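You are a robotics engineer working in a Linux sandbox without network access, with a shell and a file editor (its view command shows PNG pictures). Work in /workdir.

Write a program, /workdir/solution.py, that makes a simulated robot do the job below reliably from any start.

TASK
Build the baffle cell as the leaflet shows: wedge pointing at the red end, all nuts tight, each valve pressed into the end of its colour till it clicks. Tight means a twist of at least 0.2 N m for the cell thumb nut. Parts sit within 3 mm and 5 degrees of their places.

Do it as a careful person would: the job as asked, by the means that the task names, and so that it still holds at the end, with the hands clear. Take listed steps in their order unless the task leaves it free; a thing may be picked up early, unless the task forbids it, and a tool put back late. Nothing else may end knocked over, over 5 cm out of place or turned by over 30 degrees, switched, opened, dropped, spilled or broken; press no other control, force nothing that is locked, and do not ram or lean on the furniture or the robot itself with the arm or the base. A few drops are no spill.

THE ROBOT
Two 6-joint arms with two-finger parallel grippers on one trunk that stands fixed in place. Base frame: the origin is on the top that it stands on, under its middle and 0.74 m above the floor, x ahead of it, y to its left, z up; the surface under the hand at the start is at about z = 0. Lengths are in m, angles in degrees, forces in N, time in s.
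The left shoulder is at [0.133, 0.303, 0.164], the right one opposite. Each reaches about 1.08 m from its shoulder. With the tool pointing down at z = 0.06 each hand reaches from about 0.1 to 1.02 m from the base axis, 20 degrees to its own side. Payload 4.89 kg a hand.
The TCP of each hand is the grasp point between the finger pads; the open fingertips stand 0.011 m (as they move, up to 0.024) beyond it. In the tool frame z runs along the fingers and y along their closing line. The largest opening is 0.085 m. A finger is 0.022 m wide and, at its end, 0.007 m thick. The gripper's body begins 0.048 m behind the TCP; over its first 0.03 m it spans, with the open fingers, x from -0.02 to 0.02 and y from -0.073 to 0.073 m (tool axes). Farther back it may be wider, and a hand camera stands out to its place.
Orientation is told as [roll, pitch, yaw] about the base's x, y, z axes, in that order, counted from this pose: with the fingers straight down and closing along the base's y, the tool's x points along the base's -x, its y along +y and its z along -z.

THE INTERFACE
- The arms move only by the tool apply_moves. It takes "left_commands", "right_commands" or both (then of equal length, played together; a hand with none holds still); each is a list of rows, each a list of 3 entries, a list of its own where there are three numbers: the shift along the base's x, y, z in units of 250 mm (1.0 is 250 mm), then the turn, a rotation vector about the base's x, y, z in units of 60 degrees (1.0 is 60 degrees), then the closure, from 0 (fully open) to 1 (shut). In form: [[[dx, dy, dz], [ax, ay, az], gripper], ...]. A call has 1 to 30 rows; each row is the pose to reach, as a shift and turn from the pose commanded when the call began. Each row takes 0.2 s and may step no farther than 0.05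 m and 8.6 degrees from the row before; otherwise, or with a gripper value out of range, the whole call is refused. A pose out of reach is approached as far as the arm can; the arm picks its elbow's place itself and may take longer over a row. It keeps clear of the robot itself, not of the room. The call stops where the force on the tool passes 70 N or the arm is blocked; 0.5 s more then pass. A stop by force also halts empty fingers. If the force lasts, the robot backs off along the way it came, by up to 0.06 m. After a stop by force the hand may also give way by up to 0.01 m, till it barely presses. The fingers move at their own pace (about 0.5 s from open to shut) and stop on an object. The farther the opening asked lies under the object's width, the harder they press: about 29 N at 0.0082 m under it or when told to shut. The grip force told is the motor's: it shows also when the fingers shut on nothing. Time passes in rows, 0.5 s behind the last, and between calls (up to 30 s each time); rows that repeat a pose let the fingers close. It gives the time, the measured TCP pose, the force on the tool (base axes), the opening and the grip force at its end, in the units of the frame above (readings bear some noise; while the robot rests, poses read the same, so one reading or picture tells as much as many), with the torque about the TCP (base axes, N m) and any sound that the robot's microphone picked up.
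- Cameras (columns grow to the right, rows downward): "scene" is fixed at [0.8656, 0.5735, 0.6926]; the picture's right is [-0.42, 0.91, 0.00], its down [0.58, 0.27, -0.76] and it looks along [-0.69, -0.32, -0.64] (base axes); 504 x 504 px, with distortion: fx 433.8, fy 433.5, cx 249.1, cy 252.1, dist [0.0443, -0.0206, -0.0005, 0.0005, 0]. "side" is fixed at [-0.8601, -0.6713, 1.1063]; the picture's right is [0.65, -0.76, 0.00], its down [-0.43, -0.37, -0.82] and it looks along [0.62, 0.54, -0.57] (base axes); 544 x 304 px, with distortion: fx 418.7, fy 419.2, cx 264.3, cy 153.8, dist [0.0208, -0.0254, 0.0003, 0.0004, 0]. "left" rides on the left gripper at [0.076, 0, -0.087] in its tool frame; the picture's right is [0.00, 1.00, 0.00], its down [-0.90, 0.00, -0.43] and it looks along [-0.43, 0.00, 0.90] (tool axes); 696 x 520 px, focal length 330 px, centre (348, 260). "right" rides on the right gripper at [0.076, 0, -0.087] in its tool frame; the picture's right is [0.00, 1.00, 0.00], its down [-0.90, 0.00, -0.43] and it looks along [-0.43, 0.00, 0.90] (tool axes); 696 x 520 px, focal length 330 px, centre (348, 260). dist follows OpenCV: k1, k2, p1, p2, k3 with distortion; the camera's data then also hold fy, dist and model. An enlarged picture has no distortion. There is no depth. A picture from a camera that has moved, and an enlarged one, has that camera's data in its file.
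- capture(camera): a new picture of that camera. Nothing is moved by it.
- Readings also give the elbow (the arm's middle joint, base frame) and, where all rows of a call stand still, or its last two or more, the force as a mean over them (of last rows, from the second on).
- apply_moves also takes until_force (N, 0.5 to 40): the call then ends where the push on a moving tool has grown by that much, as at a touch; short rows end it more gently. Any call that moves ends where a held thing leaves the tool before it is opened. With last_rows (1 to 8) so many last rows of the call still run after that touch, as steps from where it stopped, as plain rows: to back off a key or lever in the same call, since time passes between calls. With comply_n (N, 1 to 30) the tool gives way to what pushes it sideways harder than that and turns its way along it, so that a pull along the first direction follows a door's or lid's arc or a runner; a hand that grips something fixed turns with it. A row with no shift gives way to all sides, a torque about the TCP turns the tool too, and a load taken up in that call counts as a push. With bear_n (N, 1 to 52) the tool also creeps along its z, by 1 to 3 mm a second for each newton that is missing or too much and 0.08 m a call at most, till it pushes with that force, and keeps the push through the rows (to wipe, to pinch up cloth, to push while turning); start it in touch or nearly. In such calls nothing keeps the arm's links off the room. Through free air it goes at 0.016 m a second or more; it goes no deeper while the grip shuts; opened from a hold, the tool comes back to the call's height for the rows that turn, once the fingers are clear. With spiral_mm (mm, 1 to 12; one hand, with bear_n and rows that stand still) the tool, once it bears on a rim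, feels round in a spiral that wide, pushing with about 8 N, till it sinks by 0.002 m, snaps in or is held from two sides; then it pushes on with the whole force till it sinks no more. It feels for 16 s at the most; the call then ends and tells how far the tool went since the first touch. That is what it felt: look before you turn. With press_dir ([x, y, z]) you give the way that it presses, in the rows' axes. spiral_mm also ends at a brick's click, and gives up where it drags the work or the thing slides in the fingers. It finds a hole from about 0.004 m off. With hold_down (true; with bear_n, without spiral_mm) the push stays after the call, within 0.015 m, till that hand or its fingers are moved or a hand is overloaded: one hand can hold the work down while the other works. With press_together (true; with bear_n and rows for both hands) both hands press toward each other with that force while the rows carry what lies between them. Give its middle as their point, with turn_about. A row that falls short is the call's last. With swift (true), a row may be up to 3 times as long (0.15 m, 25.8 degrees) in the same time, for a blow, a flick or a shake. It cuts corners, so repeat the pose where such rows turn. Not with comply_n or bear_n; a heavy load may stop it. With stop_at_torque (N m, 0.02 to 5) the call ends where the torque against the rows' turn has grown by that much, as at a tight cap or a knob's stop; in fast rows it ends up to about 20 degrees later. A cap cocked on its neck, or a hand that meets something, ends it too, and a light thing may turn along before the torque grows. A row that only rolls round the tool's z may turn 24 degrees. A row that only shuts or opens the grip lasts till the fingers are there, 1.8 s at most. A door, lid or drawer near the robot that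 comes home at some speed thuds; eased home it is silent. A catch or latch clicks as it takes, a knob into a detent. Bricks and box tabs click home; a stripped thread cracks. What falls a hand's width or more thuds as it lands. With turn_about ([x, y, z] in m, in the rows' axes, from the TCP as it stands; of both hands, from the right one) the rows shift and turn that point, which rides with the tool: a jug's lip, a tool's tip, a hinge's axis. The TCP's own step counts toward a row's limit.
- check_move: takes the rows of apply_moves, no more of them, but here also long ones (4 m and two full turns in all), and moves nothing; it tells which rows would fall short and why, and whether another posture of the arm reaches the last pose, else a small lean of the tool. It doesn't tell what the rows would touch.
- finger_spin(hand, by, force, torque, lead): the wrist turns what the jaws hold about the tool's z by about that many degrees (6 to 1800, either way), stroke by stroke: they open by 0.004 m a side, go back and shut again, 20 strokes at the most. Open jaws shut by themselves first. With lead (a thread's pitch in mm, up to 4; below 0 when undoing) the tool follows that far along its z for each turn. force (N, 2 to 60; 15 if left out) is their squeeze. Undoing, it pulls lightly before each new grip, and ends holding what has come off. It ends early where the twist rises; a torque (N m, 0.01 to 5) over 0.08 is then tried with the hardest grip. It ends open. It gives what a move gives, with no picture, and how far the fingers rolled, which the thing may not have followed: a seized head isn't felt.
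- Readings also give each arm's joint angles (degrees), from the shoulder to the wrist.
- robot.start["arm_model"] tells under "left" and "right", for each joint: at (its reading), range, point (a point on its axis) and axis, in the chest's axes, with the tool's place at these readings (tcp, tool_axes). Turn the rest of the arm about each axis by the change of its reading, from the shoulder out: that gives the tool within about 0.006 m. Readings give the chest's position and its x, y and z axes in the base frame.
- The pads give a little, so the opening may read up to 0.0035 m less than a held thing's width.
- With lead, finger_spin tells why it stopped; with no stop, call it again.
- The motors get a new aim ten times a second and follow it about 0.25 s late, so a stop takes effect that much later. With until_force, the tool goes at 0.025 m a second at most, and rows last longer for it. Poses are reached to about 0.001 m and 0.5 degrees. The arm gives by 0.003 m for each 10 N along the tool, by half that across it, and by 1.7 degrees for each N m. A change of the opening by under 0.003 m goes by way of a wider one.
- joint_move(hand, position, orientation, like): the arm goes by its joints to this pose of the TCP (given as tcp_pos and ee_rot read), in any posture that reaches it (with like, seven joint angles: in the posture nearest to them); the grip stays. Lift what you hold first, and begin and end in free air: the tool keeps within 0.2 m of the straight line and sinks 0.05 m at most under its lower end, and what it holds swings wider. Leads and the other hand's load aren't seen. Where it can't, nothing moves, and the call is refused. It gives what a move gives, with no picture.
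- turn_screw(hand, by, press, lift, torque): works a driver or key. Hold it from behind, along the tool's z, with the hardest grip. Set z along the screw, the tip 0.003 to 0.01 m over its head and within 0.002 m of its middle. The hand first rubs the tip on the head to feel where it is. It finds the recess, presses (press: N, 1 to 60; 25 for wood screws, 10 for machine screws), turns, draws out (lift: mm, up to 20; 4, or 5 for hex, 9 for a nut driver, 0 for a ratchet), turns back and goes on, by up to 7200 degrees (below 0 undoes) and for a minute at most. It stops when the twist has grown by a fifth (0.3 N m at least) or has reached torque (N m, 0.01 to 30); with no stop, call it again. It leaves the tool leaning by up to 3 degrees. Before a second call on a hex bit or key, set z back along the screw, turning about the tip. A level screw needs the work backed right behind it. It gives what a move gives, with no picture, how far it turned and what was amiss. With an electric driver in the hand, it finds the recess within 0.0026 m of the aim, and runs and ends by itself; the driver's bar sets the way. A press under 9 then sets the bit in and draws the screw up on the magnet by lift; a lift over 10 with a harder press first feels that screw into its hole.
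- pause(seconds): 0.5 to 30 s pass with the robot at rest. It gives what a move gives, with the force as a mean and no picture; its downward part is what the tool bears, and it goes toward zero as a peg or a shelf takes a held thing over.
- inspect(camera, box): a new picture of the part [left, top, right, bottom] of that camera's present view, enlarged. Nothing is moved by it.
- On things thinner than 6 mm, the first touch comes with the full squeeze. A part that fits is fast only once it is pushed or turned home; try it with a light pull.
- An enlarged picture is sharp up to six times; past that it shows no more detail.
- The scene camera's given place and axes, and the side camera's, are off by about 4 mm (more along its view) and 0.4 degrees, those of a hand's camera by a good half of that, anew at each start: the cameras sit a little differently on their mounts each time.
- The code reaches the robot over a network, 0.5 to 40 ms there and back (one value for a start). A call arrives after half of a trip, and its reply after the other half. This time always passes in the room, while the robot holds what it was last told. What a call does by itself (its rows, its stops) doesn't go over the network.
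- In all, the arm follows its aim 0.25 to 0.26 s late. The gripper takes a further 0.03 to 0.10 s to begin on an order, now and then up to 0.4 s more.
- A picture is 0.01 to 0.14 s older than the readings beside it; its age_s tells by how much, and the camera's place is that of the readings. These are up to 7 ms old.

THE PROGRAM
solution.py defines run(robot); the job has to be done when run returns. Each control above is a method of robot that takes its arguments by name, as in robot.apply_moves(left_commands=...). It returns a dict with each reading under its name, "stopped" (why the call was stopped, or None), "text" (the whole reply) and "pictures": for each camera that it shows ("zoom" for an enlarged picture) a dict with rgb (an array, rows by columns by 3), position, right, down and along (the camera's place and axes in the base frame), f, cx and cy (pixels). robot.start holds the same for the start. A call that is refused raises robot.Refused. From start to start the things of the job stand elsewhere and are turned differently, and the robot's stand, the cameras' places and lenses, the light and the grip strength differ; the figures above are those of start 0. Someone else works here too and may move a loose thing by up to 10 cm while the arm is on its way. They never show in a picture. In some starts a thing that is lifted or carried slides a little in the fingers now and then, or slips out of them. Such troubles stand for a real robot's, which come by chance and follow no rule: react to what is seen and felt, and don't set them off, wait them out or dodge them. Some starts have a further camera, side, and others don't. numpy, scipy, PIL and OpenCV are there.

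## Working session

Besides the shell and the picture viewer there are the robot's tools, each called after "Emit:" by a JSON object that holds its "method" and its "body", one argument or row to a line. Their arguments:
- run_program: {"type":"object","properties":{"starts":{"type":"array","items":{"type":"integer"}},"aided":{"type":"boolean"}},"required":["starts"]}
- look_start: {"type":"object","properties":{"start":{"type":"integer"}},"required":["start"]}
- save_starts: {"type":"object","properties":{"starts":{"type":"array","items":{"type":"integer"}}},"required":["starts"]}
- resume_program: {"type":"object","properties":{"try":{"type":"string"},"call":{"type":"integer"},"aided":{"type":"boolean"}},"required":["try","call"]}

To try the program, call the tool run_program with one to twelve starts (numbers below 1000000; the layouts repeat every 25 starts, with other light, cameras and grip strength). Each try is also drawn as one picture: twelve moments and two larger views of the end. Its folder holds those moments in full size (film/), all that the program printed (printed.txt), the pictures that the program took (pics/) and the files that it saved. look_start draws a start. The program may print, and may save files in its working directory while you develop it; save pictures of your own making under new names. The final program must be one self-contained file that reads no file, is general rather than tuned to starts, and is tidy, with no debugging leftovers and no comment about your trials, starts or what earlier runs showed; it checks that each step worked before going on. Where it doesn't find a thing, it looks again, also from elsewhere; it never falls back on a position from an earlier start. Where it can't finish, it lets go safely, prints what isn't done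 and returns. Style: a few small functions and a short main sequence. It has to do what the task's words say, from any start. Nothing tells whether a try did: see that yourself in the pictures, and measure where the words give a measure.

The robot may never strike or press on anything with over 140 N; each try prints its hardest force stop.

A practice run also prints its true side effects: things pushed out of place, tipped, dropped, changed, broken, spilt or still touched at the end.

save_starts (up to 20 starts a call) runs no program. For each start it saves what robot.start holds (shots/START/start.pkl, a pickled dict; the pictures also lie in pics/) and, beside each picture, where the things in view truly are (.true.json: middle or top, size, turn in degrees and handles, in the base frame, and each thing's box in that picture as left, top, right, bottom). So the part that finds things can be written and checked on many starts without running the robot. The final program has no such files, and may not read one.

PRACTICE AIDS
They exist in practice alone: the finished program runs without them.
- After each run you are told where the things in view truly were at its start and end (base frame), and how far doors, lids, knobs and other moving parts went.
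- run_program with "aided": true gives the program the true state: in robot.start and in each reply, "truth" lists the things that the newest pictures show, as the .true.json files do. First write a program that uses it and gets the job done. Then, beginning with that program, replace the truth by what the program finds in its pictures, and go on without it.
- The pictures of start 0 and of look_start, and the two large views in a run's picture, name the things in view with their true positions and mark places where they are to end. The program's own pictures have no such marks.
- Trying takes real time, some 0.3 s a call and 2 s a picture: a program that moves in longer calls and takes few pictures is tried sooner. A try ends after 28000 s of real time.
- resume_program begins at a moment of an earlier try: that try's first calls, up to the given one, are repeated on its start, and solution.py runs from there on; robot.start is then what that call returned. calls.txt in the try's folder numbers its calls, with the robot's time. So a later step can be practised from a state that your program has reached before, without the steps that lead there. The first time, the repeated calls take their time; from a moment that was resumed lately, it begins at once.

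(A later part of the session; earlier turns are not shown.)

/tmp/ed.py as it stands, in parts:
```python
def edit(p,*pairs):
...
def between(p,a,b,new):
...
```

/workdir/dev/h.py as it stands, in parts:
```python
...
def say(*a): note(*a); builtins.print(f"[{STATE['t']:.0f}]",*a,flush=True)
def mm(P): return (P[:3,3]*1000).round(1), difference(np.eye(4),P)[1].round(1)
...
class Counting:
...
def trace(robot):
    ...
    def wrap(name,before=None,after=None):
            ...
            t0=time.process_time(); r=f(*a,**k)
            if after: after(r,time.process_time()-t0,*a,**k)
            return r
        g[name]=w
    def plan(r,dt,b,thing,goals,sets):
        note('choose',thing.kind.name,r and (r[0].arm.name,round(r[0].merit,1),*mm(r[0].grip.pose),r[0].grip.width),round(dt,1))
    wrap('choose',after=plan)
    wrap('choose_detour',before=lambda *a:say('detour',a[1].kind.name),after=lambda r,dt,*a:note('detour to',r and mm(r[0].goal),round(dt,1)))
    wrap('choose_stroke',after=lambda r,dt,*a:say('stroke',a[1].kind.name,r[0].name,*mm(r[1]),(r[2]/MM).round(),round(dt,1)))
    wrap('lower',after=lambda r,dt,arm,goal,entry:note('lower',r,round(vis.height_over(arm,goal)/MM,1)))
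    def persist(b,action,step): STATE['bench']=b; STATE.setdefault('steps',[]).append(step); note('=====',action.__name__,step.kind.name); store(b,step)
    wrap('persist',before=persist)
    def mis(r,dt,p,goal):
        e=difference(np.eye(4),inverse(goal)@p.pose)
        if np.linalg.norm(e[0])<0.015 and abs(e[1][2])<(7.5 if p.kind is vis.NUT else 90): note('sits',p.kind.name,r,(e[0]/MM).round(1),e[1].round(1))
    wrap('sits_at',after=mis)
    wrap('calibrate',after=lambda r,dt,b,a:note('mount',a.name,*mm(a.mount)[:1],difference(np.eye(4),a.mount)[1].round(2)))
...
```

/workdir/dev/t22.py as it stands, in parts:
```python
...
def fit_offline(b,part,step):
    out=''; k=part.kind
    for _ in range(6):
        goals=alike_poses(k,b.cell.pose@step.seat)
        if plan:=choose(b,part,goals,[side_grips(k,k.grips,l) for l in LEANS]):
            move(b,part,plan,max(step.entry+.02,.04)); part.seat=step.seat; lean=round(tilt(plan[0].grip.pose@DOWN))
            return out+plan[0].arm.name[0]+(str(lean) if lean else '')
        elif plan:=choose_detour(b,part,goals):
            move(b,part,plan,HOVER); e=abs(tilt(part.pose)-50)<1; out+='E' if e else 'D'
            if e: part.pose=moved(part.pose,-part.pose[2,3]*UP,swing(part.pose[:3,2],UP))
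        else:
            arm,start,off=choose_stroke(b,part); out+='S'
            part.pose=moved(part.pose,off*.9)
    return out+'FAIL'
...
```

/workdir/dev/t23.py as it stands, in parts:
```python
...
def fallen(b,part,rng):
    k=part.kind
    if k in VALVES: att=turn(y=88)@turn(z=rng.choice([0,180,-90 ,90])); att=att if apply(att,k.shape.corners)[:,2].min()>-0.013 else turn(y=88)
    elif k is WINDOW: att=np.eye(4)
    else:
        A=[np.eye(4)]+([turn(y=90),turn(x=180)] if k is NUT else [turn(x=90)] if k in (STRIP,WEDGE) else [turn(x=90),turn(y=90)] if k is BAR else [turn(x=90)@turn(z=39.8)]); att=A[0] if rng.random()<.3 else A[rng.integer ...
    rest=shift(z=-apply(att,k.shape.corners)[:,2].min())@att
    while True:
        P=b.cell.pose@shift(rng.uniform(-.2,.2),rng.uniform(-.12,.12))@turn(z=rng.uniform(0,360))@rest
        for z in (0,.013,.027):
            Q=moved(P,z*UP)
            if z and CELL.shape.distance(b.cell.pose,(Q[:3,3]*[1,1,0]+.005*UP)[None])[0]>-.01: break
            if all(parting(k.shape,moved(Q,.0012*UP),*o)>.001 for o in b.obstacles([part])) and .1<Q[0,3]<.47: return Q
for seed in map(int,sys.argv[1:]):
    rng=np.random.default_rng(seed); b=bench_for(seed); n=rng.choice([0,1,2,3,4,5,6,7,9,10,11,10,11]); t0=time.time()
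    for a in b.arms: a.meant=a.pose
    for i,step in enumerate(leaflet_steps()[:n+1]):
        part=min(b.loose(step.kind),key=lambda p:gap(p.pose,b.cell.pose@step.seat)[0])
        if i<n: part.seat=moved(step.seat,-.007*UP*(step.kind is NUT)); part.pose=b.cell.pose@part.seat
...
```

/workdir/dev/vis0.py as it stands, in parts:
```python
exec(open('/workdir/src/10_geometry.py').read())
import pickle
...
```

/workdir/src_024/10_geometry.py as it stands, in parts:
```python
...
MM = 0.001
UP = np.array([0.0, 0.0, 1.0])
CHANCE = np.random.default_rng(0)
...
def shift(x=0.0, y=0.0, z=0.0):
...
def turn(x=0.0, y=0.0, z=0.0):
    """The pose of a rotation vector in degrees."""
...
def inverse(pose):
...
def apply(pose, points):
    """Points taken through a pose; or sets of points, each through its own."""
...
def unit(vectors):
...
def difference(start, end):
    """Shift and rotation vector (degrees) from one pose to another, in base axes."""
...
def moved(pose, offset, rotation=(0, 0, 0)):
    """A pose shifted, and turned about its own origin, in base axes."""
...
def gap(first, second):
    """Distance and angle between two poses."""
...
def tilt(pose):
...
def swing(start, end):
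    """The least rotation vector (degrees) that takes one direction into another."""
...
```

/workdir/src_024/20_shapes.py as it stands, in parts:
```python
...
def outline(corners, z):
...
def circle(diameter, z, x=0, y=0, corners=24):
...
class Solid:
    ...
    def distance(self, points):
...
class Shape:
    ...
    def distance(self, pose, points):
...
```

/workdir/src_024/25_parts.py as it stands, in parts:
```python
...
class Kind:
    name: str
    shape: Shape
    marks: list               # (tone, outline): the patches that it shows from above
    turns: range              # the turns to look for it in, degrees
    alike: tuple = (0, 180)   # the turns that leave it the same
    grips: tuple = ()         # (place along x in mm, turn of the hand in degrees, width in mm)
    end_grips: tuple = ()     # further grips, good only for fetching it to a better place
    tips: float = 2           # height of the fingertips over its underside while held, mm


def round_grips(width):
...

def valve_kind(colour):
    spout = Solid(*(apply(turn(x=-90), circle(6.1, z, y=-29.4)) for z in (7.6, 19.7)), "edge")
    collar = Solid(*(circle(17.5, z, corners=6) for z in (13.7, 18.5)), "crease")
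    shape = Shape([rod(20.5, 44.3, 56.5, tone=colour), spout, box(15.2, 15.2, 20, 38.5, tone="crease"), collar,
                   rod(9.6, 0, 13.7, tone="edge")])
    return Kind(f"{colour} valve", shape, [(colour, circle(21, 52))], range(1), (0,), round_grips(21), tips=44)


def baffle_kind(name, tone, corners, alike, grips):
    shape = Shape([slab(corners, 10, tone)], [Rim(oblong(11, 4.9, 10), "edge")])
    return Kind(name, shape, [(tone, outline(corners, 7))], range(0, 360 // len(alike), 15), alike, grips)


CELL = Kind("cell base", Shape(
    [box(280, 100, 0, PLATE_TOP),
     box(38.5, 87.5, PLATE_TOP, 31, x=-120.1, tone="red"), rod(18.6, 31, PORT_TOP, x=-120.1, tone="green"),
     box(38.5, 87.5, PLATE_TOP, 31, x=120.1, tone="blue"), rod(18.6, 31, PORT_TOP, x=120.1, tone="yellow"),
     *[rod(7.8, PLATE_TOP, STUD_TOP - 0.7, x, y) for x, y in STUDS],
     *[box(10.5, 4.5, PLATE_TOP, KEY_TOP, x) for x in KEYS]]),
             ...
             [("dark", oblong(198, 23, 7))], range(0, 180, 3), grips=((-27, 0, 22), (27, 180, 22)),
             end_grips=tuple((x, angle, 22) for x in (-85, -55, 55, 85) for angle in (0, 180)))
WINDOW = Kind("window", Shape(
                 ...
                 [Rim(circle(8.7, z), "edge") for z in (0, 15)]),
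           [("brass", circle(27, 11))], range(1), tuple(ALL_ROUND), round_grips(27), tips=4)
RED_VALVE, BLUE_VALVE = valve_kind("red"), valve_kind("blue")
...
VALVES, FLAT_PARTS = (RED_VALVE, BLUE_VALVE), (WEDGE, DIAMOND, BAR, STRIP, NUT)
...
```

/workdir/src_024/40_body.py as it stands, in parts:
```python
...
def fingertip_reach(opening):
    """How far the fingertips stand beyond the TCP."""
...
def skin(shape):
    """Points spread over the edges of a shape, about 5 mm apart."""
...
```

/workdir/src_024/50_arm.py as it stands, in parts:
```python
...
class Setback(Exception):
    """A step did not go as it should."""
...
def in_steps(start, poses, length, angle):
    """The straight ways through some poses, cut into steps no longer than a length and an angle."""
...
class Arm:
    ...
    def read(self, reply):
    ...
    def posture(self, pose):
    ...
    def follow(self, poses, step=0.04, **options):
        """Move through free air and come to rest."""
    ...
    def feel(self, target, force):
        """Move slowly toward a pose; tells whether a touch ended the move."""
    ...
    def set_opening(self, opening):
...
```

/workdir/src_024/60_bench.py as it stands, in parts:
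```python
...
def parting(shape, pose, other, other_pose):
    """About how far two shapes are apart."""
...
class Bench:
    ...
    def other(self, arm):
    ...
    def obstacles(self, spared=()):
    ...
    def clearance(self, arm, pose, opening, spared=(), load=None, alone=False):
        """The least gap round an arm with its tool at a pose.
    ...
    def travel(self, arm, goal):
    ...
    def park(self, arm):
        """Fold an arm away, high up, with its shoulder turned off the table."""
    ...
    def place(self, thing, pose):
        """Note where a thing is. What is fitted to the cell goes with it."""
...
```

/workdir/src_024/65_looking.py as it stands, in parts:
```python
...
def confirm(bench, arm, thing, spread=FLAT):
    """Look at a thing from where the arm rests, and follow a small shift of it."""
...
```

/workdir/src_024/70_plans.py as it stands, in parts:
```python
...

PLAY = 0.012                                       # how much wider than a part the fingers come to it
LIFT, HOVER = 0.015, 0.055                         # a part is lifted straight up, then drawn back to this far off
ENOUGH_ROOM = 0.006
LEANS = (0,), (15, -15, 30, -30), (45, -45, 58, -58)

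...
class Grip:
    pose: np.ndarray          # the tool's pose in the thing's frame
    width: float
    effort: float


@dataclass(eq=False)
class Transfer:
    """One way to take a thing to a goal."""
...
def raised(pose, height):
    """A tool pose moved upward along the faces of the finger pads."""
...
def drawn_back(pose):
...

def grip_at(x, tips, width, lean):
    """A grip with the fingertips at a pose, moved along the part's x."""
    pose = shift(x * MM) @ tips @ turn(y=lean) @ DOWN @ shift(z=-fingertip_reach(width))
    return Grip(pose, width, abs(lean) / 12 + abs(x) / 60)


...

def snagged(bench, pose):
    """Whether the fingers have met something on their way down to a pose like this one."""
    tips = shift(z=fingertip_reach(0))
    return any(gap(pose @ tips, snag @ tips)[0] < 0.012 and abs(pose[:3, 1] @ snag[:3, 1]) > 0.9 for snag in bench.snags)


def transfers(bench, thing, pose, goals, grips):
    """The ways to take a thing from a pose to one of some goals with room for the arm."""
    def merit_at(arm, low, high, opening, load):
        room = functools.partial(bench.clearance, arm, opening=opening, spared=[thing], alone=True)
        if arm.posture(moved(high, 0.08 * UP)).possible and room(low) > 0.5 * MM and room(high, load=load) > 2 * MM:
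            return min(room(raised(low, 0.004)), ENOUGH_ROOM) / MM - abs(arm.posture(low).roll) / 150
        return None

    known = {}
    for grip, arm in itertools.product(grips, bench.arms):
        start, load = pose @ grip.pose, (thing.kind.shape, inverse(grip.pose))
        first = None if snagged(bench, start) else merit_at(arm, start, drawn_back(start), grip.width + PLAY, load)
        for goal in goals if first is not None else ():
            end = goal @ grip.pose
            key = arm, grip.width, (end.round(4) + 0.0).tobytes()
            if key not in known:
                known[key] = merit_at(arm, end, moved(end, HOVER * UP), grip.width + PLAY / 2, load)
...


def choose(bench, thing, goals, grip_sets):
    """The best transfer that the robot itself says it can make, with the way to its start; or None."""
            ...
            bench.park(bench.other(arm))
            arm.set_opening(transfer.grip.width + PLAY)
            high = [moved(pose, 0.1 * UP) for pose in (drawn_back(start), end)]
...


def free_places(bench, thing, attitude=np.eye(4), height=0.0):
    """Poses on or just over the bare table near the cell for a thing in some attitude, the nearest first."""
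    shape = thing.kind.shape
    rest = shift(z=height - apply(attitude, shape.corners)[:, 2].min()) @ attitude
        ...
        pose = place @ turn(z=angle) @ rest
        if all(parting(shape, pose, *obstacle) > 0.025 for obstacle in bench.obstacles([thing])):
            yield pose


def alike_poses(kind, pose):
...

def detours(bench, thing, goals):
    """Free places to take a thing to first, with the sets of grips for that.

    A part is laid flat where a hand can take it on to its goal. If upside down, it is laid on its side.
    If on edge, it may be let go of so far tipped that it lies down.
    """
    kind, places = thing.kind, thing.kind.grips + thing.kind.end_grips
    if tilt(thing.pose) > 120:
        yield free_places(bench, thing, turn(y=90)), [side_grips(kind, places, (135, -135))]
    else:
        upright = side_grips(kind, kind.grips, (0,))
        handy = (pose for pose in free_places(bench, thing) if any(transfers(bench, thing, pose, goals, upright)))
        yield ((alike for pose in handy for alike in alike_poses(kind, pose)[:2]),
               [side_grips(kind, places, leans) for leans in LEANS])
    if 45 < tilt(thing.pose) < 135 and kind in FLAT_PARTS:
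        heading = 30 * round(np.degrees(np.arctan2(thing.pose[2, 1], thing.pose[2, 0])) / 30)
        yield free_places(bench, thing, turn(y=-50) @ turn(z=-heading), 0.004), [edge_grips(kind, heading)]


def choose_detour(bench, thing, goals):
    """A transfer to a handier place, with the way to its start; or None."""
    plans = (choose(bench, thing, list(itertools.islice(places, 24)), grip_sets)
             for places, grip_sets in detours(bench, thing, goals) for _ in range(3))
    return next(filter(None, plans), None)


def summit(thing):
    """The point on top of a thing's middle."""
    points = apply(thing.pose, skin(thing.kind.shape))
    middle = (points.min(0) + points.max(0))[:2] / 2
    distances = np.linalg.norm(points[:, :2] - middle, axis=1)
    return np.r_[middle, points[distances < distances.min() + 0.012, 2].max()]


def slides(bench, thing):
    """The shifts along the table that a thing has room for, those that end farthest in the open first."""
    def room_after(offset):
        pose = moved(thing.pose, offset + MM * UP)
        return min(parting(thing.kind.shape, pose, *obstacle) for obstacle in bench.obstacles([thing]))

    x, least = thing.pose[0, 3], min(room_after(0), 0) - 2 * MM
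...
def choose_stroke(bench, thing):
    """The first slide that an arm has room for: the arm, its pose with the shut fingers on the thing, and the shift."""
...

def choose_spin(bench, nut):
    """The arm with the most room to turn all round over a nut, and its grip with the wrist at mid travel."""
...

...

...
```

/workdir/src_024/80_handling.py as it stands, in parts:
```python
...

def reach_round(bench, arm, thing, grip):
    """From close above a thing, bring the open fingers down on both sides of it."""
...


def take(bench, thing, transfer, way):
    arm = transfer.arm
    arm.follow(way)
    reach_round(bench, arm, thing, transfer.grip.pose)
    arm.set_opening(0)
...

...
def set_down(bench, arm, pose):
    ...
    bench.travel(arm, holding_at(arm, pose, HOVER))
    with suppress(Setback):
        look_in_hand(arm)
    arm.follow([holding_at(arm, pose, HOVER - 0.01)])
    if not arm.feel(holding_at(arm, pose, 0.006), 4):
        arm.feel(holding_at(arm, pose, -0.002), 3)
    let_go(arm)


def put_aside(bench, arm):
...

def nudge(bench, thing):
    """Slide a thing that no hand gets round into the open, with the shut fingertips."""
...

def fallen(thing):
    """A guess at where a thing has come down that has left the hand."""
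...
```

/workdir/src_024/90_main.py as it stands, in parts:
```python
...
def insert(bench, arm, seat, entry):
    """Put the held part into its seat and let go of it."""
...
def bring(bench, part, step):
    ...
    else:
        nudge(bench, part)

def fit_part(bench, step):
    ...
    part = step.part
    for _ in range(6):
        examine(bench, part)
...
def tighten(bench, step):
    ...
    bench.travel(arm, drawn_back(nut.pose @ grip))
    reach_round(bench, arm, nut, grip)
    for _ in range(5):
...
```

```bash
cd /workdir && cp solution.py /tmp/last_drop.py && cat src_022/*.py > /dev/null; cd runs; for s in 176 180 182 187 195; do echo == $s; grep -n "examine .* valve" 024_start$s/log.txt | tail -4 | cut -c1-150; done; for s in 175 176 187 195; do echo == $s; grep -B3 -A1 "passed its limit\|limit at" 024_start$s/log.txt | cut -c1-190 | head -16; done
```

```text
== 176
543:[4387.1 #1982] o226 examine blue valve left 0.6 [425.4 361.6   6.6] [76.7 42.1 45.3] moved [-41.6  28.6  46.6] [76.7 42.1 45.3]
544:[4402.8 #1988] o227 examine blue valve left 0.67 [425.2 361.8   6.6] [76.7 42.2 45.3] moved [-0.1  0.2 -0. ] [0.  0.  0.1]
555:[4463.2 #2005] o229 examine blue valve left 0.34 [412.4 328.   36.8] [ 15.   87.7 -32.2] moved [45.5 68.1 30.2] [-84.   53.5  -4.9]
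556:[4492.2 #2015] o230 examine blue valve right 0.41 [399.9 328.8  33. ] [-24.1  83.6 -77.1] moved [33.1 68.9 26.3] [-129.    77.5  -21.1]
== 180
320:[2603.7 #1248] o150 examine blue valve right 0.26 [252.  465.5  16.5] [-23.7  66.4 -36.9] moved [-146.9   -9.7   10.6] [ -8.5 140.2  64.3]
324:[2680.4 #1286] o153 examine blue valve left 0.7 [398.6 356.5   5.7] [ 63.9 -64.8 -72.9] moved [51.6 -0.5 45.7] [ 63.9 -64.8 -72.9]
325:[2697.8 #1292] o154 examine blue valve left 0.75 [398.2 356.5   5.7] [ 64.  -64.7 -72.8] moved [-0.4  0.1  0. ] [-0.  -0.   0.2]
336:[2744.9 #1309] o156 examine blue valve left 0.53 [300.6 390.4  41. ] [105.3  43.4  89. ] moved [-97.4 -84.2  35.3] [ 17.5 -60.8 162.9]
== 182
572:[3883.9 #1697] o201 examine red valve right 0.77 [408.9 130.9  26.5] [  34.2 -100.9   11.8] moved [-28.9 112.4   1.2] [ 0.7 -0.5  1. ]
583:[3941.2 #1717] o203 examine red valve left 0.71 [408.1 131.8  24.9] [  33.8 -100.1   12.1] moved [-29.5 114.1  -1.6] [-0.6  0.7  0.9]
594:[3990.3 #1734] o205 examine red valve left 0.29 [303.7   8.1  12. ] [33.  -1.2 28.9] moved [-134.5   -9.9  -12.9] [-32.   85.4  36.1]
595:[4022.4 #1743] o206 examine red valve right 0.77 [408.8 131.4  25.9] [  34.3 -100.8   12.2] moved [-29.4 113.4   1.1] [ 0.4 -0.7  1.3]
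== 187
404:[2557.6 #1219] o149 examine blue valve left 0.54 [330.3 117.6  17.3] [-101.9  -19.5   90.2] moved [ -25.8 -104.5    9.1] [ 45.9 -20.2   0.2]
410:[2656.6 #1265] o153 examine blue valve left 0.73 [325.9 108.9   7.4] [-111.5   29.6  123.8] moved [ 47.9 -17.1  47.4] [-111.5   29.6  123.8]
411:[2672.8 #1271] o154 examine blue valve left 0.73 [326.  109.    7.4] [-111.7   29.4  124. ] moved [0.1 0.1 0. ] [0.  0.  0.3]
422:[2723.1 #1288] o156 examine blue valve left 0.5 [330.3 117.9  23.4] [-95.5 -35.7  70.2] moved [ -26.1 -104.3   16. ] [ 63.5 -33.2  -1.7]
== 195
414:[3465.6 #1611] o179 examine blue valve left 0.41 [291.6 449.3  33.6] [-82.4 -24.1 -15.7] moved [ -70.5 -156.8   26.9] [ -59.9   23.6 -106.8]
418:[3555.0 #1651] o182 examine blue valve left 0.62 [419.6 504.7   8.1] [ 22.7 -85.8  38.8] moved [39.6 30.7 48.1] [ 22.7 -85.8  38.8]
419:[3570.4 #1657] o183 examine blue valve left 0.61 [419.7 503.8   6.6] [ 23.1 -84.1  37.1] moved [ 0.1 -0.9 -1.5] [ 0.5  2.1 -0.8]
430:[3631.7 #1674] o185 examine blue valve left 0.31 [379.1 471.1  -1.4] [-38.   33.4 115.7] moved [  17.1 -135.8   -8. ] [-129.1   33.    42.7]
== 175
[ 345.9 #157] stroke wedge baffle left [146.1 151.8  33.7] [ 46.6 173.9   0. ] [113. -65.   0.] 0.6
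[ 358.9 #161] o014 confirm wedge baffle left 0.97 [147.1 154.   -0. ] [   0.     0.  -152.7] moved [ 0.1  0.1 -0. ] [ 0.  -0.  -0.1]
[ 366.5 #165] play {'until_force': 2} 5 (left hand): the force on the tool changed by as much off [-0.  -0.1  5.6] F [0.6, 0.4, 1.1] w 0.0002
[ 368.1 #166] play {'bear_n': 4, 'press_dir': [0, 0, -1]} 6 (left hand): the force on the tool passed its limit a off [-94.9  54.5  -0.1] F [-1.1, 0.3, 0.7] w 0.0002
[ 377.6 #174] o015 examine wedge baffle left 0.94 [161.  145.5  -0. ] [   0.     0.  -152.4] moved [-1.9  1.  -0. ] [ 0.  -0.   0.3]
== 176
[1273.0 #674] stroke thumb nut left [355.9 378.9  38.6] [  46.6 -173.9   -0. ] [-34. 126.   0.] 0.9
[1286.5 #678] o084 confirm thumb nut left 0.77 [355.9 378.7  14.7] [-110.2  141.1    0.7] moved [ 0.1 -0.1  0. ] [0. 0. 0.]
[1294.0 #682] play {'until_force': 2} 4 (left hand): the force on the tool changed by as much off [1.3 0.2 6.4] F [0.5, 0.0, 0.5] w 0.0
[1299.1 #683] play {'bear_n': 4, 'press_dir': [0, 0, -1]} 23 (left hand): the force on the tool passed its limit  off [  5.  -21.4 -15. ] F [0.0, -0.7, 0.8] w 0.0
[1308.4 #691] o085 examine thumb nut left 0.84 [353.8 388.9  15.5] [158.3 -84.3   1.1] moved [ 22.4 -83.7   0.7] [-2.1  0.2 47.9]
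--
[1308.4 #691] stroke thumb nut left [353.8 388.8  39.3] [  46.6 -173.9   -0. ] [  0. 130.   0.] 0.7
[1322.2 #695] o086 confirm thumb nut left 0.78 [353.9 388.9  15.5] [158.3 -84.2   1.1] moved [ 0.1 -0.1  0. ] [ 0. -0.  0.]
[1329.7 #699] play {'until_force': 2} 4 (left hand): the force on the tool changed by as much off [0.2 0.2 5.6] F [0.2, -0.1, -0.3] w 0.0002
[1334.9 #700] play {'bear_n': 4, 'press_dir': [0, 0, -1]} 24 (left hand): the force on the tool passed its limit  off [  1.1 -20.2 -14.7] F [0.3, 0.5, 0.8] w 0.0002
[1344.8 #708] o087 examine thumb nut left 0.82 [353.8 403.4  14.8] [173.5 -44.7   1.8] moved [ -1.3 -84.5  -0.7] [-0.4 -0.1 27.2]
--
[1344.8 #708] stroke thumb nut left [354.  403.2  38.7] [  46.6 -173.9   -0. ] [  0. 130.   0.] 1.2
[1363.7 #712] o088 confirm thumb nut left 0.77 [354.1 403.9  14.8] [173.5 -44.6   1.8] moved [0.3 0.5 0. ] [ 0. -0.  0.]
[1371.2 #716] play {'until_force': 2} 4 (left hand): the force on the tool changed by as much off [ 0.9 -0.3  6.4] F [0.5, 0.1, 0.6] w 0.0001
[1375.8 #717] play {'bear_n': 4, 'press_dir': [0, 0, -1]} 21 (left hand): the force on the tool passed its limit  off [  0.  -34.9 -14.7] F [-0.7, -0.6, -0.3] w 0.0001
== 187
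[2000.0 #995] o127 confirm blue valve left 0.58 [324.8 107.3   7.5] [-109.7   30.7  123. ] moved [-0.4  0.   0. ] [ 0.  -0.   0.2]
[2007.6 #999] play {'until_force': 2} 5 (left hand): the force on the tool changed by as much off [0.3 0.2 2.6] F [-0.3, -0.3, 1.5] w 0.0
[2013.3 #1000] play {'bear_n': 4, 'press_dir': [0, 0, -1]} None off [ -0.5   0.1 -17.7] F [-1.7, 0.7, -1.1] w 0.0
[2013.9 #1001] play {} 1 (left hand): the force on the tool passed its limit a off [  0.3   0.  -55.5] F [0.3, -0.3, 1.3] w 0.0
[2013.9 #1001] Setback: the left arm stopped in row 1 (left hand): the force on the tool passed its limit at 70 N (the readings are from after the stop); the commanded pose is now the measur
[2073.3 #1028] o128 things 4.7 [('cell base', 242, 57, 0), ('leaflet', 521, 30, 0), ('logbook', 596, 423, 0), ('blue valve', 278, 126, -40), ('fitting stand', 425, 120, 0)]
--
[2457.4 #1185] stroke blue valve left [298.6 119.7  44.7] [ 46.6 173.9   0. ] [ 34. 126.   0.] 1.9
[2485.8 #1189] o146 confirm blue valve left 0.55 [325.6 108.7   7.1] [-111.5   30.   123.9] moved [-0.   0.6  0. ] [0.  0.  0.4]
[2493.5 #1193] play {'until_force': 2} 5 (left hand): the force on the tool changed by as much off [ 0.6 -0.3  3.2] F [0.5, -0.1, 0.8] w 0.0
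[2497.9 #1194] play {'bear_n': 4, 'press_dir': [0, 0, -1]} 20 (left hand): the force on the tool passed its limit  off [-10.7 -40.1 -18.3] F [-0.6, 0.8, 0.4] w 0.0
[2508.6 #1202] o147 examine blue valve left 0.71 [326.  108.8   8.2] [-113.3   30.8  123.6] moved [-20.7 -76.6   1.1] [-1.2 -0.8  0.6]
== 195
[2360.2 #1230] stroke blue valve left [394.6 477.8  45.1] [  46.6 -173.9   -0. ] [-65. 113.   0.] 1.1
[2397.6 #1234] o141 confirm blue valve left 0.54 [418.7 497.5   6.5] [ 22.4 -83.3  36.2] moved [-0.3  0.9  0. ] [-0.   0.   1.4]
[2405.4 #1238] play {'until_force': 2} 6 (left hand): the force on the tool changed by as much off [0.2 0.2 3.3] F [0.5, -0.7, 0.6] w 0.0
[2411.2 #1239] play {'bear_n': 4, 'press_dir': [0, 0, -1]} 26 (left hand): the force on the tool passed its limit  off [  2.5  -3.9 -18.3] F [0.6, -0.9, 0.4] w 0.0
[2421.9 #1247] o142 examine blue valve left 0.22 [287.4 476.6  36.4] [-57.8 -27.6 -35.2] moved [ -75.2 -119.    29.9] [ -29.1   38.9 -104.9]
--
[2976.2 #1446] stroke blue valve left [397.2 480.5  44.8] [  46.6 -173.9   -0. ] [-65. 113.   0.] 0.7
[3014.2 #1450] o163 confirm blue valve left 0.53 [420.6 501.    7.4] [ 34.8 -79.1  25.2] moved [-0.8  1.2 -0. ] [0.  0.  2.1]
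[3022.0 #1454] play {'until_force': 2} 6 (left hand): the force on the tool changed by as much off [0.  0.5 3.9] F [-0.4, -0.5, 0.3] w 0.0
[3027.6 #1455] play {'bear_n': 4, 'press_dir': [0, 0, -1]} 26 (left hand): the force on the tool passed its limit  off [  4.6  -7.7 -19. ] F [0.0, 0.0, 1.3] w 0.0
[3038.6 #1463] o164 examine blue valve left 0.64 [421.6 499.2  11.4] [ -2.5 -92.9  51.8] moved [ 55.3 -96.7   4. ] [-33.  -27.3  -5.3]
--
[3344.0 #1577] stroke blue valve left [395.7 483.7  44.6] [  46.6 -173.9   -0. ] [-65. 113.   0.] 0.7
[3381.4 #1581] o176 confirm blue valve left 0.57 [419.6 504.1   6.6] [ 23.4 -83.8  37.5] moved [-0.2  1.   0. ] [-0.   0.   1.1]
[3388.9 #1585] play {'until_force': 2} 5 (left hand): the force on the tool changed by as much off [-0.1  0.3  3.9] F [-0.4, -0.2, 0.4] w 0.0
[3393.2 #1586] play {'bear_n': 4, 'press_dir': [0, 0, -1]} 19 (left hand): the force on the tool passed its limit  off [ 22.4 -37.9 -18.5] F [0.0, 1.0, 0.1] w 0.0
```

```bash
cd /workdir && cat > /tmp/e2.py <<'E'
import sys; sys.path.insert(0,'/tmp')
from ed import *
edit('src/25_parts.py',
('''    tips: float = 2           # height of the fingertips over its underside while held, mm
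''','''    tips: float = 2           # height of the fingertips over its underside while held, mm
    pinches: tuple = ()       # (middle, axis, width in mm): more ways to get hold of it after a fall, the best first
'''),
('''def valve_kind(colour):''','''def round_pinches(height, width):
    return tuple(((0, 0, height), turn(z=angle)[:3, 0], width) for angle in range(0, 180, 15))


def valve_kind(colour):'''),
('''    return Kind(f"{colour} valve", shape, [(colour, circle(21, 52))], range(1), (0,), round_grips(21), tips=44)
''','''    pinches = (*round_pinches(50, 21), ((0, 0, 29), X, 15), ((0, 0, 28), UP, 57), ((0, 6, 29), Y, 27), *round_pinches(4, 10))
    return Kind(f"{colour} valve", shape, [(colour, circle(21, 52))], range(1), (0,), round_grips(21), (), 44, pinches)
'''),
('''    return Kind(name, shape, [(tone, outline(corners, 7))], range(0, 360 // len(alike), 15), alike, grips)
''','''    low, high = np.min(corners, 0), np.max(corners, 0)
    pinches = [((*(low + high) / 2, 5), axis, width) for axis, width in zip((X, Y, UP), (*(high - low), 10))]
    turns = range(0, 360 // len(alike), 15)
    return Kind(name, shape, [(tone, outline(corners, 7))], turns, alike, grips, pinches=pinches)
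'''),
('''             end_grips=tuple((x, angle, 22) for x in (-85, -55, 55, 85) for angle in (0, 180)))''',
'''             end_grips=tuple((x, angle, 22) for x in (-85, -55, 55, 85) for angle in (0, 180)),
             pinches=tuple(((x, 0, 5), UP, 10) for x in (-27, 27, 0, -55, 55, -85, 85)))'''),
('''round_grips(27), tips=4)''','''round_grips(27), tips=4,
           pinches=(((0, 0, 7.5), UP, 15),))'''))
edit('src/10_geometry.py',('UP = np.array([0.0, 0.0, 1.0])','X, Y, UP = np.eye(3)'))
edit('src/70_plans.py',
('''PLAY = 0.012                                       # how much wider than a part the fingers come to it
''','''PLAY, TIGHT_PLAY = 0.012, 0.005                    # how much wider than a part the fingers come to it
'''),
('''    width: float
    effort: float
''','''    width: float
    effort: float
    play: float = PLAY
'''))
between('src/70_plans.py','def grip_at(x','def snagged','''def leaning(tips, width, lean):
    """The tool's pose with its fingertips at a pose whose z points back along the fingers, leant about its y."""
    return tips @ turn(y=lean) @ DOWN @ shift(z=-fingertip_reach(width))


def side_grips(kind, places, leans):
    """Grips on the sides of a part. Leaning by over 90 degrees, the hand comes from its underside."""
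    def tips(lean):
        if abs(lean) > 90:
            return shift(-4 * np.sign(lean) * MM, 0, kind.shape.corners[:, 2].max() - 10 * MM)
        return shift(z=max(kind.tips, 2 + 11 * np.sin(np.radians(abs(lean)))) * MM)

    return [Grip(leaning(shift(x * MM) @ turn(z=angle) @ tips(lean), width * MM, lean), width * MM,
                 abs(lean) / 12 + abs(x) / 60) for (x, angle, width), lean in itertools.product(places, leans)]


def pinches(bench, thing, play):
    """The best few grips from above on a thing as it lies, wherever two of its faces stand about upright."""
    kind, up, grips = thing.kind, thing.pose[2, :3], []
    height = kind.shape.solids[0].corners[:, 2].mean() / MM
    sides = [((x, 0, height), turn(z=angle)[:3, 1], width) for x, angle, width in kind.grips + kind.end_grips if angle < 180]
    places = [place for place in [*sides, *kind.pinches] if abs(place[1] @ up) < 0.5]
    for (middle, axis, width), side in itertools.product(places, (1, -1)):
        frame, back = shift(*np.multiply(middle, MM)), unit(up - (axis @ up) * axis)
        frame[:3, :3] = np.c_[np.cross(side * axis, back), side * axis, back]
        for lean, aside, depth in itertools.product((0, 25, -25), (0, 5, -5), (6, 2, -2)):
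            effort = 4 * abs(axis @ up) + abs(lean) / 12 + (abs(aside) - depth) / 4 + abs(width - 22) / 12
            tips = frame @ shift(aside * MM, 0, -depth * MM)
            grips.append(Grip(leaning(tips, width * MM, lean), width * MM, effort, play))
    return [grip for _, _, grip in sorted(takings(bench, thing, thing.pose, grips), key=lambda found: -found[0])[:8]]


''')
between('src/70_plans.py','def transfers','def choose(','''def merit_at(bench, thing, arm, grip, low, high, play):
    """How well an arm stands with open fingers at a low pose, and with a thing in a grip at a high one; or None."""
    room = functools.partial(bench.clearance, arm, opening=grip.width + play, spared=[thing], alone=True)
    if (arm.posture(moved(high, 0.08 * UP)).possible and room(low) > 0.5 * MM
            and room(high, load=(thing.kind.shape, inverse(grip.pose))) > 2 * MM):
        return min(room(raised(low, 0.004)), ENOUGH_ROOM) / MM - abs(arm.posture(low).roll) / 150
    return None


def takings(bench, thing, pose, grips):
    """The ways that there is room to take a thing from a pose: merit, arm and grip."""
    for grip, arm in itertools.product(grips, bench.arms):
        start = pose @ grip.pose
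        merit = merit_at(bench, thing, arm, grip, start, drawn_back(start), grip.play)
        if merit is not None and not snagged(bench, start):
            yield merit - grip.effort - gap(arm.pose, pose)[0], arm, grip


def transfers(bench, thing, pose, goals, grips):
    """The ways to take a thing from a pose to one of some goals with room for the arm."""
    known = {}
    for merit, arm, grip in takings(bench, thing, pose, grips):
        for goal in goals:
            end = goal @ grip.pose
            key = arm, grip.width, (end.round(4) + 0.0).tobytes()
            if key not in known:
                known[key] = merit_at(bench, thing, arm, grip, end, moved(end, HOVER * UP), PLAY / 2)
            if known[key] is not None:
                yield Transfer(arm, grip, goal, merit + known[key])


''')
edit('src/70_plans.py',('arm.set_opening(transfer.grip.width + PLAY)','arm.set_opening(transfer.grip.width + transfer.grip.play)'),
('''def free_places(bench, thing, attitude=np.eye(4), height=0.0):
    """Poses on or just over the bare table near the cell for a thing in some attitude, the nearest first."""
''','''def free_places(bench, thing, attitude=np.eye(4), height=0.0, margin=0.025):
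    """Poses on or just over the bare table near the cell for a thing in some attitude, the nearest first."""
'''),('parting(shape, pose, *obstacle) > 0.025 for','parting(shape, pose, *obstacle) > margin for'))
between('src/70_plans.py','def detours','def choose_spin','''def detours(bench, thing, goals):
    """Free places to take a thing to first, with the sets of grips for that; the most useful come first.

    A part is set upright where a hand can take it on to its goal; if upside down, it is laid on its side.
    Failing that, it is fetched into the open: as it lies or, if on edge, so far tipped that it lies down.
    """
    kind, slant, up = thing.kind, tilt(thing.pose), thing.pose[2, :3]
    usual = [side_grips(kind, kind.grips + kind.end_grips, leans) for leans in (LEANS if slant < 120 else [(135, -135)])]
    upright = side_grips(kind, kind.grips, (0,))

    def handy_places():
        handy = (pose for pose in free_places(bench, thing) if any(transfers(bench, thing, pose, goals, upright)))
        return (alike for pose in handy for alike in alike_poses(kind, pose)[:2])

    def open_places():
        if slant < 45:
            return handy_places()
        if slant < 135 and kind in FLAT_PARTS:
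            heading = 30 * round(np.degrees(np.arctan2(up[1], up[0])) / 30)
            return free_places(bench, thing, turn(y=-50) @ turn(z=-heading), 0.004)
        places = free_places(bench, thing, turn(*swing(up, UP)), margin=0.05)
        return (pose for pose in places if any(takings(bench, thing, pose, usual[-1])))

    if any(takings(bench, thing, thing.pose, sum(usual, []))):
        yield handy_places() if slant < 120 else free_places(bench, thing, turn(y=90)), usual
    for play in PLAY, TIGHT_PLAY:
        if grips := pinches(bench, thing, play):
            yield open_places(), [grips]


def choose_detour(bench, thing, goals):
    """A transfer to a handier place, with the way to its start; or None."""
    plans = (choose(bench, thing, list(itertools.islice(places, 24)), grip_sets)
             for places, grip_sets in detours(bench, thing, goals) for _ in range(3))
    return next(filter(None, plans), None)


def slides(bench, thing):
    """The shifts along the table that a thing has room for, those that end farthest in the open first."""
    def room_after(offset):
        pose = moved(thing.pose, offset + MM * UP)
        return min(parting(thing.kind.shape, pose, *obstacle) for obstacle in bench.obstacles([thing]))

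    x, least = thing.pose[0, 3], min(room_after(0), 0) - 2 * MM
    offsets = [turn(z=heading)[:3, 0] * length for heading in range(0, 360, 15) for length in (0.02, 0.06, 0.12)]
    offsets.sort(key=lambda offset: 0.3 * abs(x + offset[0] - 0.33) - min(room_after(offset), 0.08)
                 - np.linalg.norm(offset) / 5)
    for offset in offsets:
        if 0.1 < x + offset[0] < 0.47 and all(room_after(offset * share) > least for share in np.linspace(0.1, 1, 10)):
            yield offset


def poses_behind(thing, way):
    """Tool poses that have the shut fingertips just behind a thing, to push it some way."""
    points, across = apply(thing.pose, skin(thing.kind.shape)), np.cross(UP, way)
    middle = (points.min(0) + points.max(0)) / 2
    for aside, height, yaw in itertools.product((0, 0.006, -0.006), (-0.002, 0.002), (0, 180, 90, 270)):
        lane = points[np.abs((points - middle) @ across - aside) < 0.015] - middle
        tips = middle + ((lane @ way).min() - PUSH_GAP) * way + aside * across + height * UP
        yield leaning(shift(*tips) @ turn(z=np.degrees(np.arctan2(way[1], way[0])) + yaw), 0, 0)


def choose_push(bench, thing):
    """The first push that an arm has room for: the arm, and its poses before and after."""
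    for offset, arm in itertools.product(slides(bench, thing), bench.arms):
        for start in poses_behind(thing, unit(offset)):
            end = moved(start, offset + 0.005 * unit(offset))
            way = [start, *in_steps(start, [end], 0.01, 1), moved(start, HOVER * UP), moved(end, HOVER * UP)]
            if (all(bench.clearance(arm, step, 0, [thing], alone=True) > MM for step in way)
                    and bench.clearance(arm, start, 0, alone=True) > MM and not snagged(bench, start)):
                return arm, start, end
    raise Setback(f"no hand can get at the {thing.kind.name}")


''')
edit('src/70_plans.py',('ENOUGH_ROOM = 0.006\n','ENOUGH_ROOM, PUSH_GAP = 0.006, 0.017\n'))
edit('src/25_parts.py',('(*round_pinches(50, 21), ((0, 0, 29), X, 15), ((0, 0, 28), UP, 57), ((0, 6, 29), Y, 27), *round_pinches(4, 10))',
 '(((0, 0, 29), X, 15), ((0, 6, 29), Y, 27), ((0, 0, 28), UP, 57),\n               *[((0, 0, 3), turn(z=angle)[:3, 0], 10) for angle in range(0, 180, 30)])'),
('''def round_pinches(height, width):
    return tuple(((0, 0, height), turn(z=angle)[:3, 0], width) for angle in range(0, 180, 15))


''',''),('after a fall, the best first','after a fall'))
between('src/80_handling.py','def reach_round','def take','''def come_down(bench, arm, thing, pose):
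    """From close above a thing, bring the fingers down to a pose beside it."""
    confirm(bench, arm, thing)
    pose = thing.pose @ pose
    touched = arm.feel(raised(pose, LIFT + 0.006), 12)
    if not touched:
        arm.aim(raised(pose, LIFT))
    if touched or arm.feel(pose, 6):
        if gap(arm.pose, pose)[0] > 0.003:
            bench.snags.append(pose)
            raise Setback(f"the fingers met something beside the {thing.kind.name}")
        arm.follow([moved(arm.pose, MM * UP)])
    confirm(bench, arm, thing)


''')
edit('src/80_handling.py',('''    touched = arm.feel(raised(pose, LIFT + 0.006), 12)
    if not touched:
        arm.aim(raised(pose, LIFT))
    if touched or arm.feel(pose, 6):
        if gap(arm.pose, pose)[0] > 0.003:
            bench.snags.append(pose)
            raise Setback(f"the fingers met something beside the {thing.kind.name}")
        arm.follow([moved(arm.pose, MM * UP)])
''','''    with suppress(Setback):
        arm.aim(raised(pose, LIFT))
        if arm.feel(pose, 6):
            arm.follow([moved(arm.pose, MM * UP)])
    if gap(arm.pose, pose)[0] > 0.004:
        bench.snags.append(pose)
        raise Setback(f"the fingers met something beside the {thing.kind.name}")
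'''),('reach_round(bench, arm, thing, transfer.grip.pose)','come_down(bench, arm, thing, transfer.grip.pose)'),
('''def come_down(bench, arm, thing, pose):
    """From close above a thing, bring the fingers down to a pose beside it."""
    confirm(bench, arm, thing)
    pose = thing.pose @ pose
''','''def come_down(bench, arm, thing, grip):
    """From close above a thing, bring the fingers down beside it, to a tool pose in its frame."""
    confirm(bench, arm, thing)
    pose = thing.pose @ grip
'''))
between('src/80_handling.py','def nudge','def fallen','''def push(bench, thing):
    """Push a thing that no hand gets round into the open, with the shut fingertips."""
    arm, start, end = choose_push(bench, thing)
    bench.park(bench.other(arm))
    arm.set_opening(0)
    bench.travel(arm, drawn_back(start))
    come_down(bench, arm, thing, inverse(thing.pose) @ start)
    arm.feel(end, 5)
    arm.follow([moved(arm.pose, 0.003 * unit(difference(end, start)[0])), drawn_back(arm.pose)], step=0.015)
    thing.pose = moved(thing.pose, difference(start, arm.pose)[0] * [0.7, 0.7, 0])


''')
edit('src/90_main.py',('nudge(bench, part)','push(bench, part)'),('reach_round(bench, arm, nut, grip)','come_down(bench, arm, nut, grip)'),('for _ in range(6):','for _ in range(8):'))
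edit('dev/h.py',("wrap('choose_stroke',after=lambda r,dt,*a:say('stroke',a[1].kind.name,r[0].name,*mm(r[1]),(r[2]/MM).round(),round(dt,1)))","wrap('choose_push',after=lambda r,dt,*a:say('push',a[1].kind.name,r[0].name,mm(r[1])[0],mm(r[2])[0],round(dt,1)))"),("r[0].grip.width)","r[0].grip.width,r[0].grip.play)"))
edit('dev/t22.py',("arm,start,off=choose_stroke(b,part); out+='S'","arm,start,end=choose_push(b,part); off=(end-start)[:3,3]; out+='S'"),
("out+='E' if e else 'D'","out+='E' if e else 'D' if tilt(part.pose)<1 else 'F'; out+='t'*(plan[0].grip.play<PLAY)+(str(round(plan[0].grip.width/MM)) if k in VALVES else '')"))
E
python3 /tmp/e2.py && cd dev && python3 - <<'E'
s=open('t23.py').read()
s=s.replace("""and .1<Q[0,3]<.47: return Q""","""and .1<Q[0,3]<.47:
                d=turn(z=rng.uniform(0,360))[:3,0]*.002
                for _ in range(25*(rng.random()<.7)):
                    R=moved(Q,d)
                    if R[0,3]>.1 and all(parting(k.shape,moved(R,.0012*UP),*o)>.0005 for o in b.obstacles([part])) and (not z or CELL.shape.distance(b.cell.pose,(R[:3,3]*[1,1,0]+.005*UP)[None])[0]<-.01): Q=R
                return Q""").replace("rng.choice([0,1,2,3,4,5,6,7,9,10,11,10,11])","rng.choice([0,1,2,3,4,6,7,9,10,11,10,11,10,11])")
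open('t23.py','w').write(s)
E
(timeout 280 python3 t23.py $(seq 200 229) > /tmp/a.txt 2>&1 & timeout 280 python3 t23.py $(seq 230 259) > /tmp/b.txt 2>&1; wait); cat /tmp/a.txt /tmp/b.txt | awk '{ $1=$1; print }' | grep -v " [lr][0-9]* [0-9]*$" | cut -c1-120; cat /tmp/a.txt /tmp/b.txt | wc -l
```

```text
200 wedge baffle [-183 -91 13] 90 El 4
201 spacer strip [-25 -94 11] 90 El 16
202 bar baffle [-119 149 16] 90 Dr 3
203 spacer strip [-204 -85 11] 90 El 12
204 red valve [-196 -72 9] 88 F27l30 17
206 thumb nut [199 -43 14] 180 Fr45 7
207 diamond baffle [-8 82 11] 90 El 4
208 red valve [ 73 -70 9] 88 D21l 10
209 blue valve [-62 56 9] 88 F21l30 13
210 spacer strip [-93 133 11] 90 Er 11
211 bar baffle [149 113 16] 90 Dl 2
213 bar baffle [-101 -67 9] 90 Er 6
214 wedge baffle [117 63 13] 90 Er 4
216 blue valve [60 78 9] 88 F10l45 21
231 bar baffle [145 -63 9] 90 El 6
232 blue valve [-78 53 9] 88 F21l30 15
233 diamond baffle [ 43 -106 11] 90 Dl 2
234 thumb nut [54 93 14] 180 SFr45 45
235 blue valve [-209 -71 9] 88 F27D21l 18
236 thumb nut [193 50 14] 180 Fl58 9
237 red valve [102 -74 9] 88 F57r30 16
238 blue valve [-61 -78 9] 88 D21l 13
240 red valve [-188 -112 9] 88 F21l30 10
35
```

```bash
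cd /workdir/runs; echo "confirm matches on valves:"; grep -h "confirm .* valve" 024*/log.txt | awk '{for(i=1;i<=NF;i++) if($i=="left"||$i=="right"){print int($(i+1)*10)/10; break}}' | sort | uniq -c | tr '\n' ';'; echo; echo "low confirms:"; for r in 024*; do grep "confirm" $r/log.txt | awk -v r=$r '{for(i=1;i<=NF;i++) if($i=="left"||$i=="right"){ if($(i+1)<0.5) print substr(r,10),$0; break}}' | cut -c1-110; done; grep -B5 "fell short" 024_start176/log.txt | cut -c1-170; grep -B4 "thumb nut is not where" 024_start195/log.txt | cut -c1-170;  grep -B3 "strip is not where" 024_start180/log.txt | cut -c1-170; grep -B3 "is not where" 024_start190/log.txt | cut -c1-170
```

```text
confirm matches on valves:
      4 0;      3 0.1;      5 0.2;      3 0.3;      7 0.4;     69 0.5;     57 0.6;     12 0.7;
low confirms:
175 [ 617.4 #293] o030 confirm diamond baffle right 0.37 [242.9 251.1  10.5] [  78.6  -72.  -126.2] moved [ 2.
175 [1648.8 #850] o097 confirm cell base right 0.29 [309.3 298.3   0. ] [ -0.   -0.  -91.4] moved [ 0.1 -0.1 -
176 [3322.2 #1603] o188 confirm blue valve left 0.33 [430.1 354.4   3.4] [62.  52.4 22.3] moved [ 0.1 -1.7  0.
176 [3676.0 #1718] o200 confirm blue valve left 0.2 [421.8 335.   23.7] [-59.7  93.4 -50.9] moved [-2.1 -3.  -
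176 [3868.2 #1787] o207 confirm blue valve left 0.0 [401.7 254.5  98.5] [ -2.4 117.9   9.9] moved [0. 0. 0.] [
176 [4122.9 #1871] o216 confirm blue valve left 0.15 [421.2 332.   30.8] [ 24.8 111.4  17.8] moved [ 0.2  1.1 
178 [1470.8 #771] o099 confirm red valve left 0.48 [421.3 228.2   6.3] [83.8  6.1  5.5] moved [0.2 0.4 0. ] [ 
180 [1111.5 #588] o073 confirm cell base right 0.39 [289.4 315.    0. ] [  0.   0. -86.] moved [ 0.1 -0.1 -0. 
180 [2041.8 #1032] o129 confirm blue valve left 0.07 [297.7 388.9  40.8] [97.9 50.3 88.2] moved [-2.9 -0.4  0.
180 [2414.9 #1173] o143 confirm blue valve left 0.22 [306.3 392.5  40.9] [71.8 72.6 65.7] moved [ 5.6  2.1 -0.
180 [2767.0 #1314] o157 confirm blue valve left 0.09 [300.8 390.9  41. ] [105.3  43.   88.8] moved [0.2 0.5 0.
182 [2006.3 #1006] o126 confirm red valve left 0.48 [408.2 134.5  28. ] [  -0.3 -111.9   36.3] moved [-0.4 -0.
182 [2520.6 #1189] o146 confirm red valve left 0.46 [408.5 131.3  27.5] [  34.8 -102.4   10.9] moved [-1.5  1.
182 [3317.5 #1478] o177 confirm red valve right 0.26 [299.5  18.   -1.3] [ 20.4  19.2 -48.1] moved [-0.5  0.5 
183 [1672.8 #853] o105 confirm thumb nut left 0.46 [420.1  95.3  13.2] [ 1.7 90.  -1.7] moved [0.1 0.5 0. ] [ 
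183 [2464.6 #1264] o158 confirm blue valve left 0.06 [411.9 275.5  32.4] [-28.5  98.7 -11.9] moved [-1.5  2.3 
187 [ 995.9 #612] o084 confirm red valve right 0.48 [302.3 233.4   7.8] [-27.4 -84.2 -37.8] moved [ 0.5 -0.9 -
187 [1015.2 #624] o086 confirm cell base right 0.49 [242.7  56.5  -0. ] [ -0.   -0.  -51.6] moved [ 0.2 -0.1 -
187 [1679.1 #873] o114 confirm blue valve left 0.47 [325.2 105.5   6.5] [-108.6   39.4  125.2] moved [0.6 2.3 
187 [1876.4 #946] o122 confirm blue valve right 0.24 [322.3 107.7  10.8] [-103.6   44.   128.3] moved [-3.  -1
187 [2187.1 #1069] o134 confirm blue valve left 0.45 [324.7 109.   12.7] [-115.    32.1  121.4] moved [-3.3 -3
187 [2366.9 #1141] o141 confirm blue valve right 0.13 [324.8 111.7  26.8] [-64.  -67.2  10. ] moved [ 1.1  2.6
187 [2587.9 #1227] o150 confirm blue valve right 0.21 [328.  117.1  17.3] [-101.8  -17.6   88.8] moved [-2.3 -
187 [2756.7 #1296] o157 confirm blue valve right 0.18 [328.1 118.6  23.4] [-95.3 -37.3  71.5] moved [-2.2  0.7
190 [ 260.2 #147] o015 confirm diamond baffle right 0.0 [156.   68.9  -0. ] [ -0.   -0.  117.8] moved [0. 0. 0
195 [1370.5 #721] o084 confirm thumb nut right 0.24 [ -4.2 259.3   5. ] [ -17.4  -25.9 -128.2] moved [-1.   1.
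195 [1576.8 #810] o090 confirm thumb nut left 0.27 [ -3.8 260.8   5.5] [ 13.1  34.8 164.1] moved [ 0.6  2.9 -0
195 [2627.2 #1314] o149 confirm blue valve left 0.34 [419.3 501.4   6.1] [ 58.6 -61.  -10. ] moved [-0.9  2.4 
195 [2821.8 #1382] o156 confirm blue valve left 0.4 [419.1 502.    7.2] [ 57.4 -63.2  -7.2] moved [-0.9  1.8  
195 [3076.4 #1467] o165 confirm blue valve left 0.35 [422.1 499.7  11.4] [ -1.2 -93.1  53. ] moved [ 0.5  0.4 
[2686.8 #1350] o165 look_in_hand red valve right 0.59 [-39.6   1.   45.6] [ 16.8 117.9   8.4] moved [-12.9  -0.8 -14.2] [  0.1 -23.4   1. ]
[2694.2 #1354] play {'until_force': 5} 5 (right hand): the force on the tool changed by as muc off [-0.5  0.  10.2] F [0.5, -0.3, -0.6] w 0.0208
[2696.1 #1355] heard: snap
[2696.1 #1355] play {'until_force': 10} None off [ 0.  -0.4  2.3] F [-1.8, 0.5, 7.1] w 0.0208
[2696.1 #1355] lower True -1.7
[2713.4 #1377] Setback: the right arm fell short.
[1358.0 #717] detour thumb nut
[1358.0 #718] choose thumb nut ('right', np.float64(8.4), array([ 3.1, 11.5, 28.2]), array([125.6,  96.4, -33.7]), 0.027) 1.6
[1358.0 #718] detour to (array([170. , 244.2,   0. ]), array([  0.,   0., 150.])) 2.2
[1370.5 #721] o084 confirm thumb nut right 0.24 [ -4.2 259.3   5. ] [ -17.4  -25.9 -128.2] moved [-1.   1.6  0. ] [ 0.   0.  -0.2]
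[1370.5 #721] Setback: the thumb nut is not where it was.
--
[1472.0 #767] o088 examine blue valve left 0.75 [354.9 418.1  -0. ] [ -0.  -0. -85.] moved [ 1.9  1.1 -4. ] [ -0.  -0. -85.]
[1505.7 #775] o089 examine thumb nut left 0.64 [ -4.4 257.9   5.5] [ 13.   34.9 164.4] moved [-0.4 -3.1  5.5] [ 13.   34.9 164.4]
[1571.0 #808] choose thumb nut ('left', np.float64(7.5), array([ 4.4, 16.3, 26.7]), array([  85.4, -111.3,   35.4]), 0.027) 50.5
[1576.8 #810] o090 confirm thumb nut left 0.27 [ -3.8 260.8   5.5] [ 13.1  34.8 164.1] moved [ 0.6  2.9 -0. ] [ 0.   0.  -0.3]
[1576.8 #810] Setback: the thumb nut is not where it was.
[ 741.8 #384] o044 examine bar baffle right 0.91 [293.6 263.   13. ] [ 0.  -0.  94.3] moved [ 0.  -0.3  0. ] [0.  0.  0.2]
[ 741.8 #384] sits bar baffle True [-0.3 -0.   0. ] [ 0.  -0.   0.2]
[ 741.8 #384] ===== fit_part spacer strip
[ 750.9 #387] Setback: the spacer strip is not where it was.
[ 252.1 #142] o014 confirm diamond baffle right 0.96 [156.   68.9  -0. ] [ -0.   -0.  117.8] moved [-0.  -0.2 -0. ] [ 0.  -0.  -0.1]
[ 260.2 #146] play {'until_force': 6} None off [-0.6 -0.2 -1.1] F [1.4, 0.9, 0.5] w 0.0349
[ 260.2 #147] o015 confirm diamond baffle right 0.0 [156.   68.9  -0. ] [ -0.   -0.  117.8] moved [0. 0. 0.] [-0.  0.  0.]
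[ 260.2 #147] Setback: the diamond baffle is not where it was.
```

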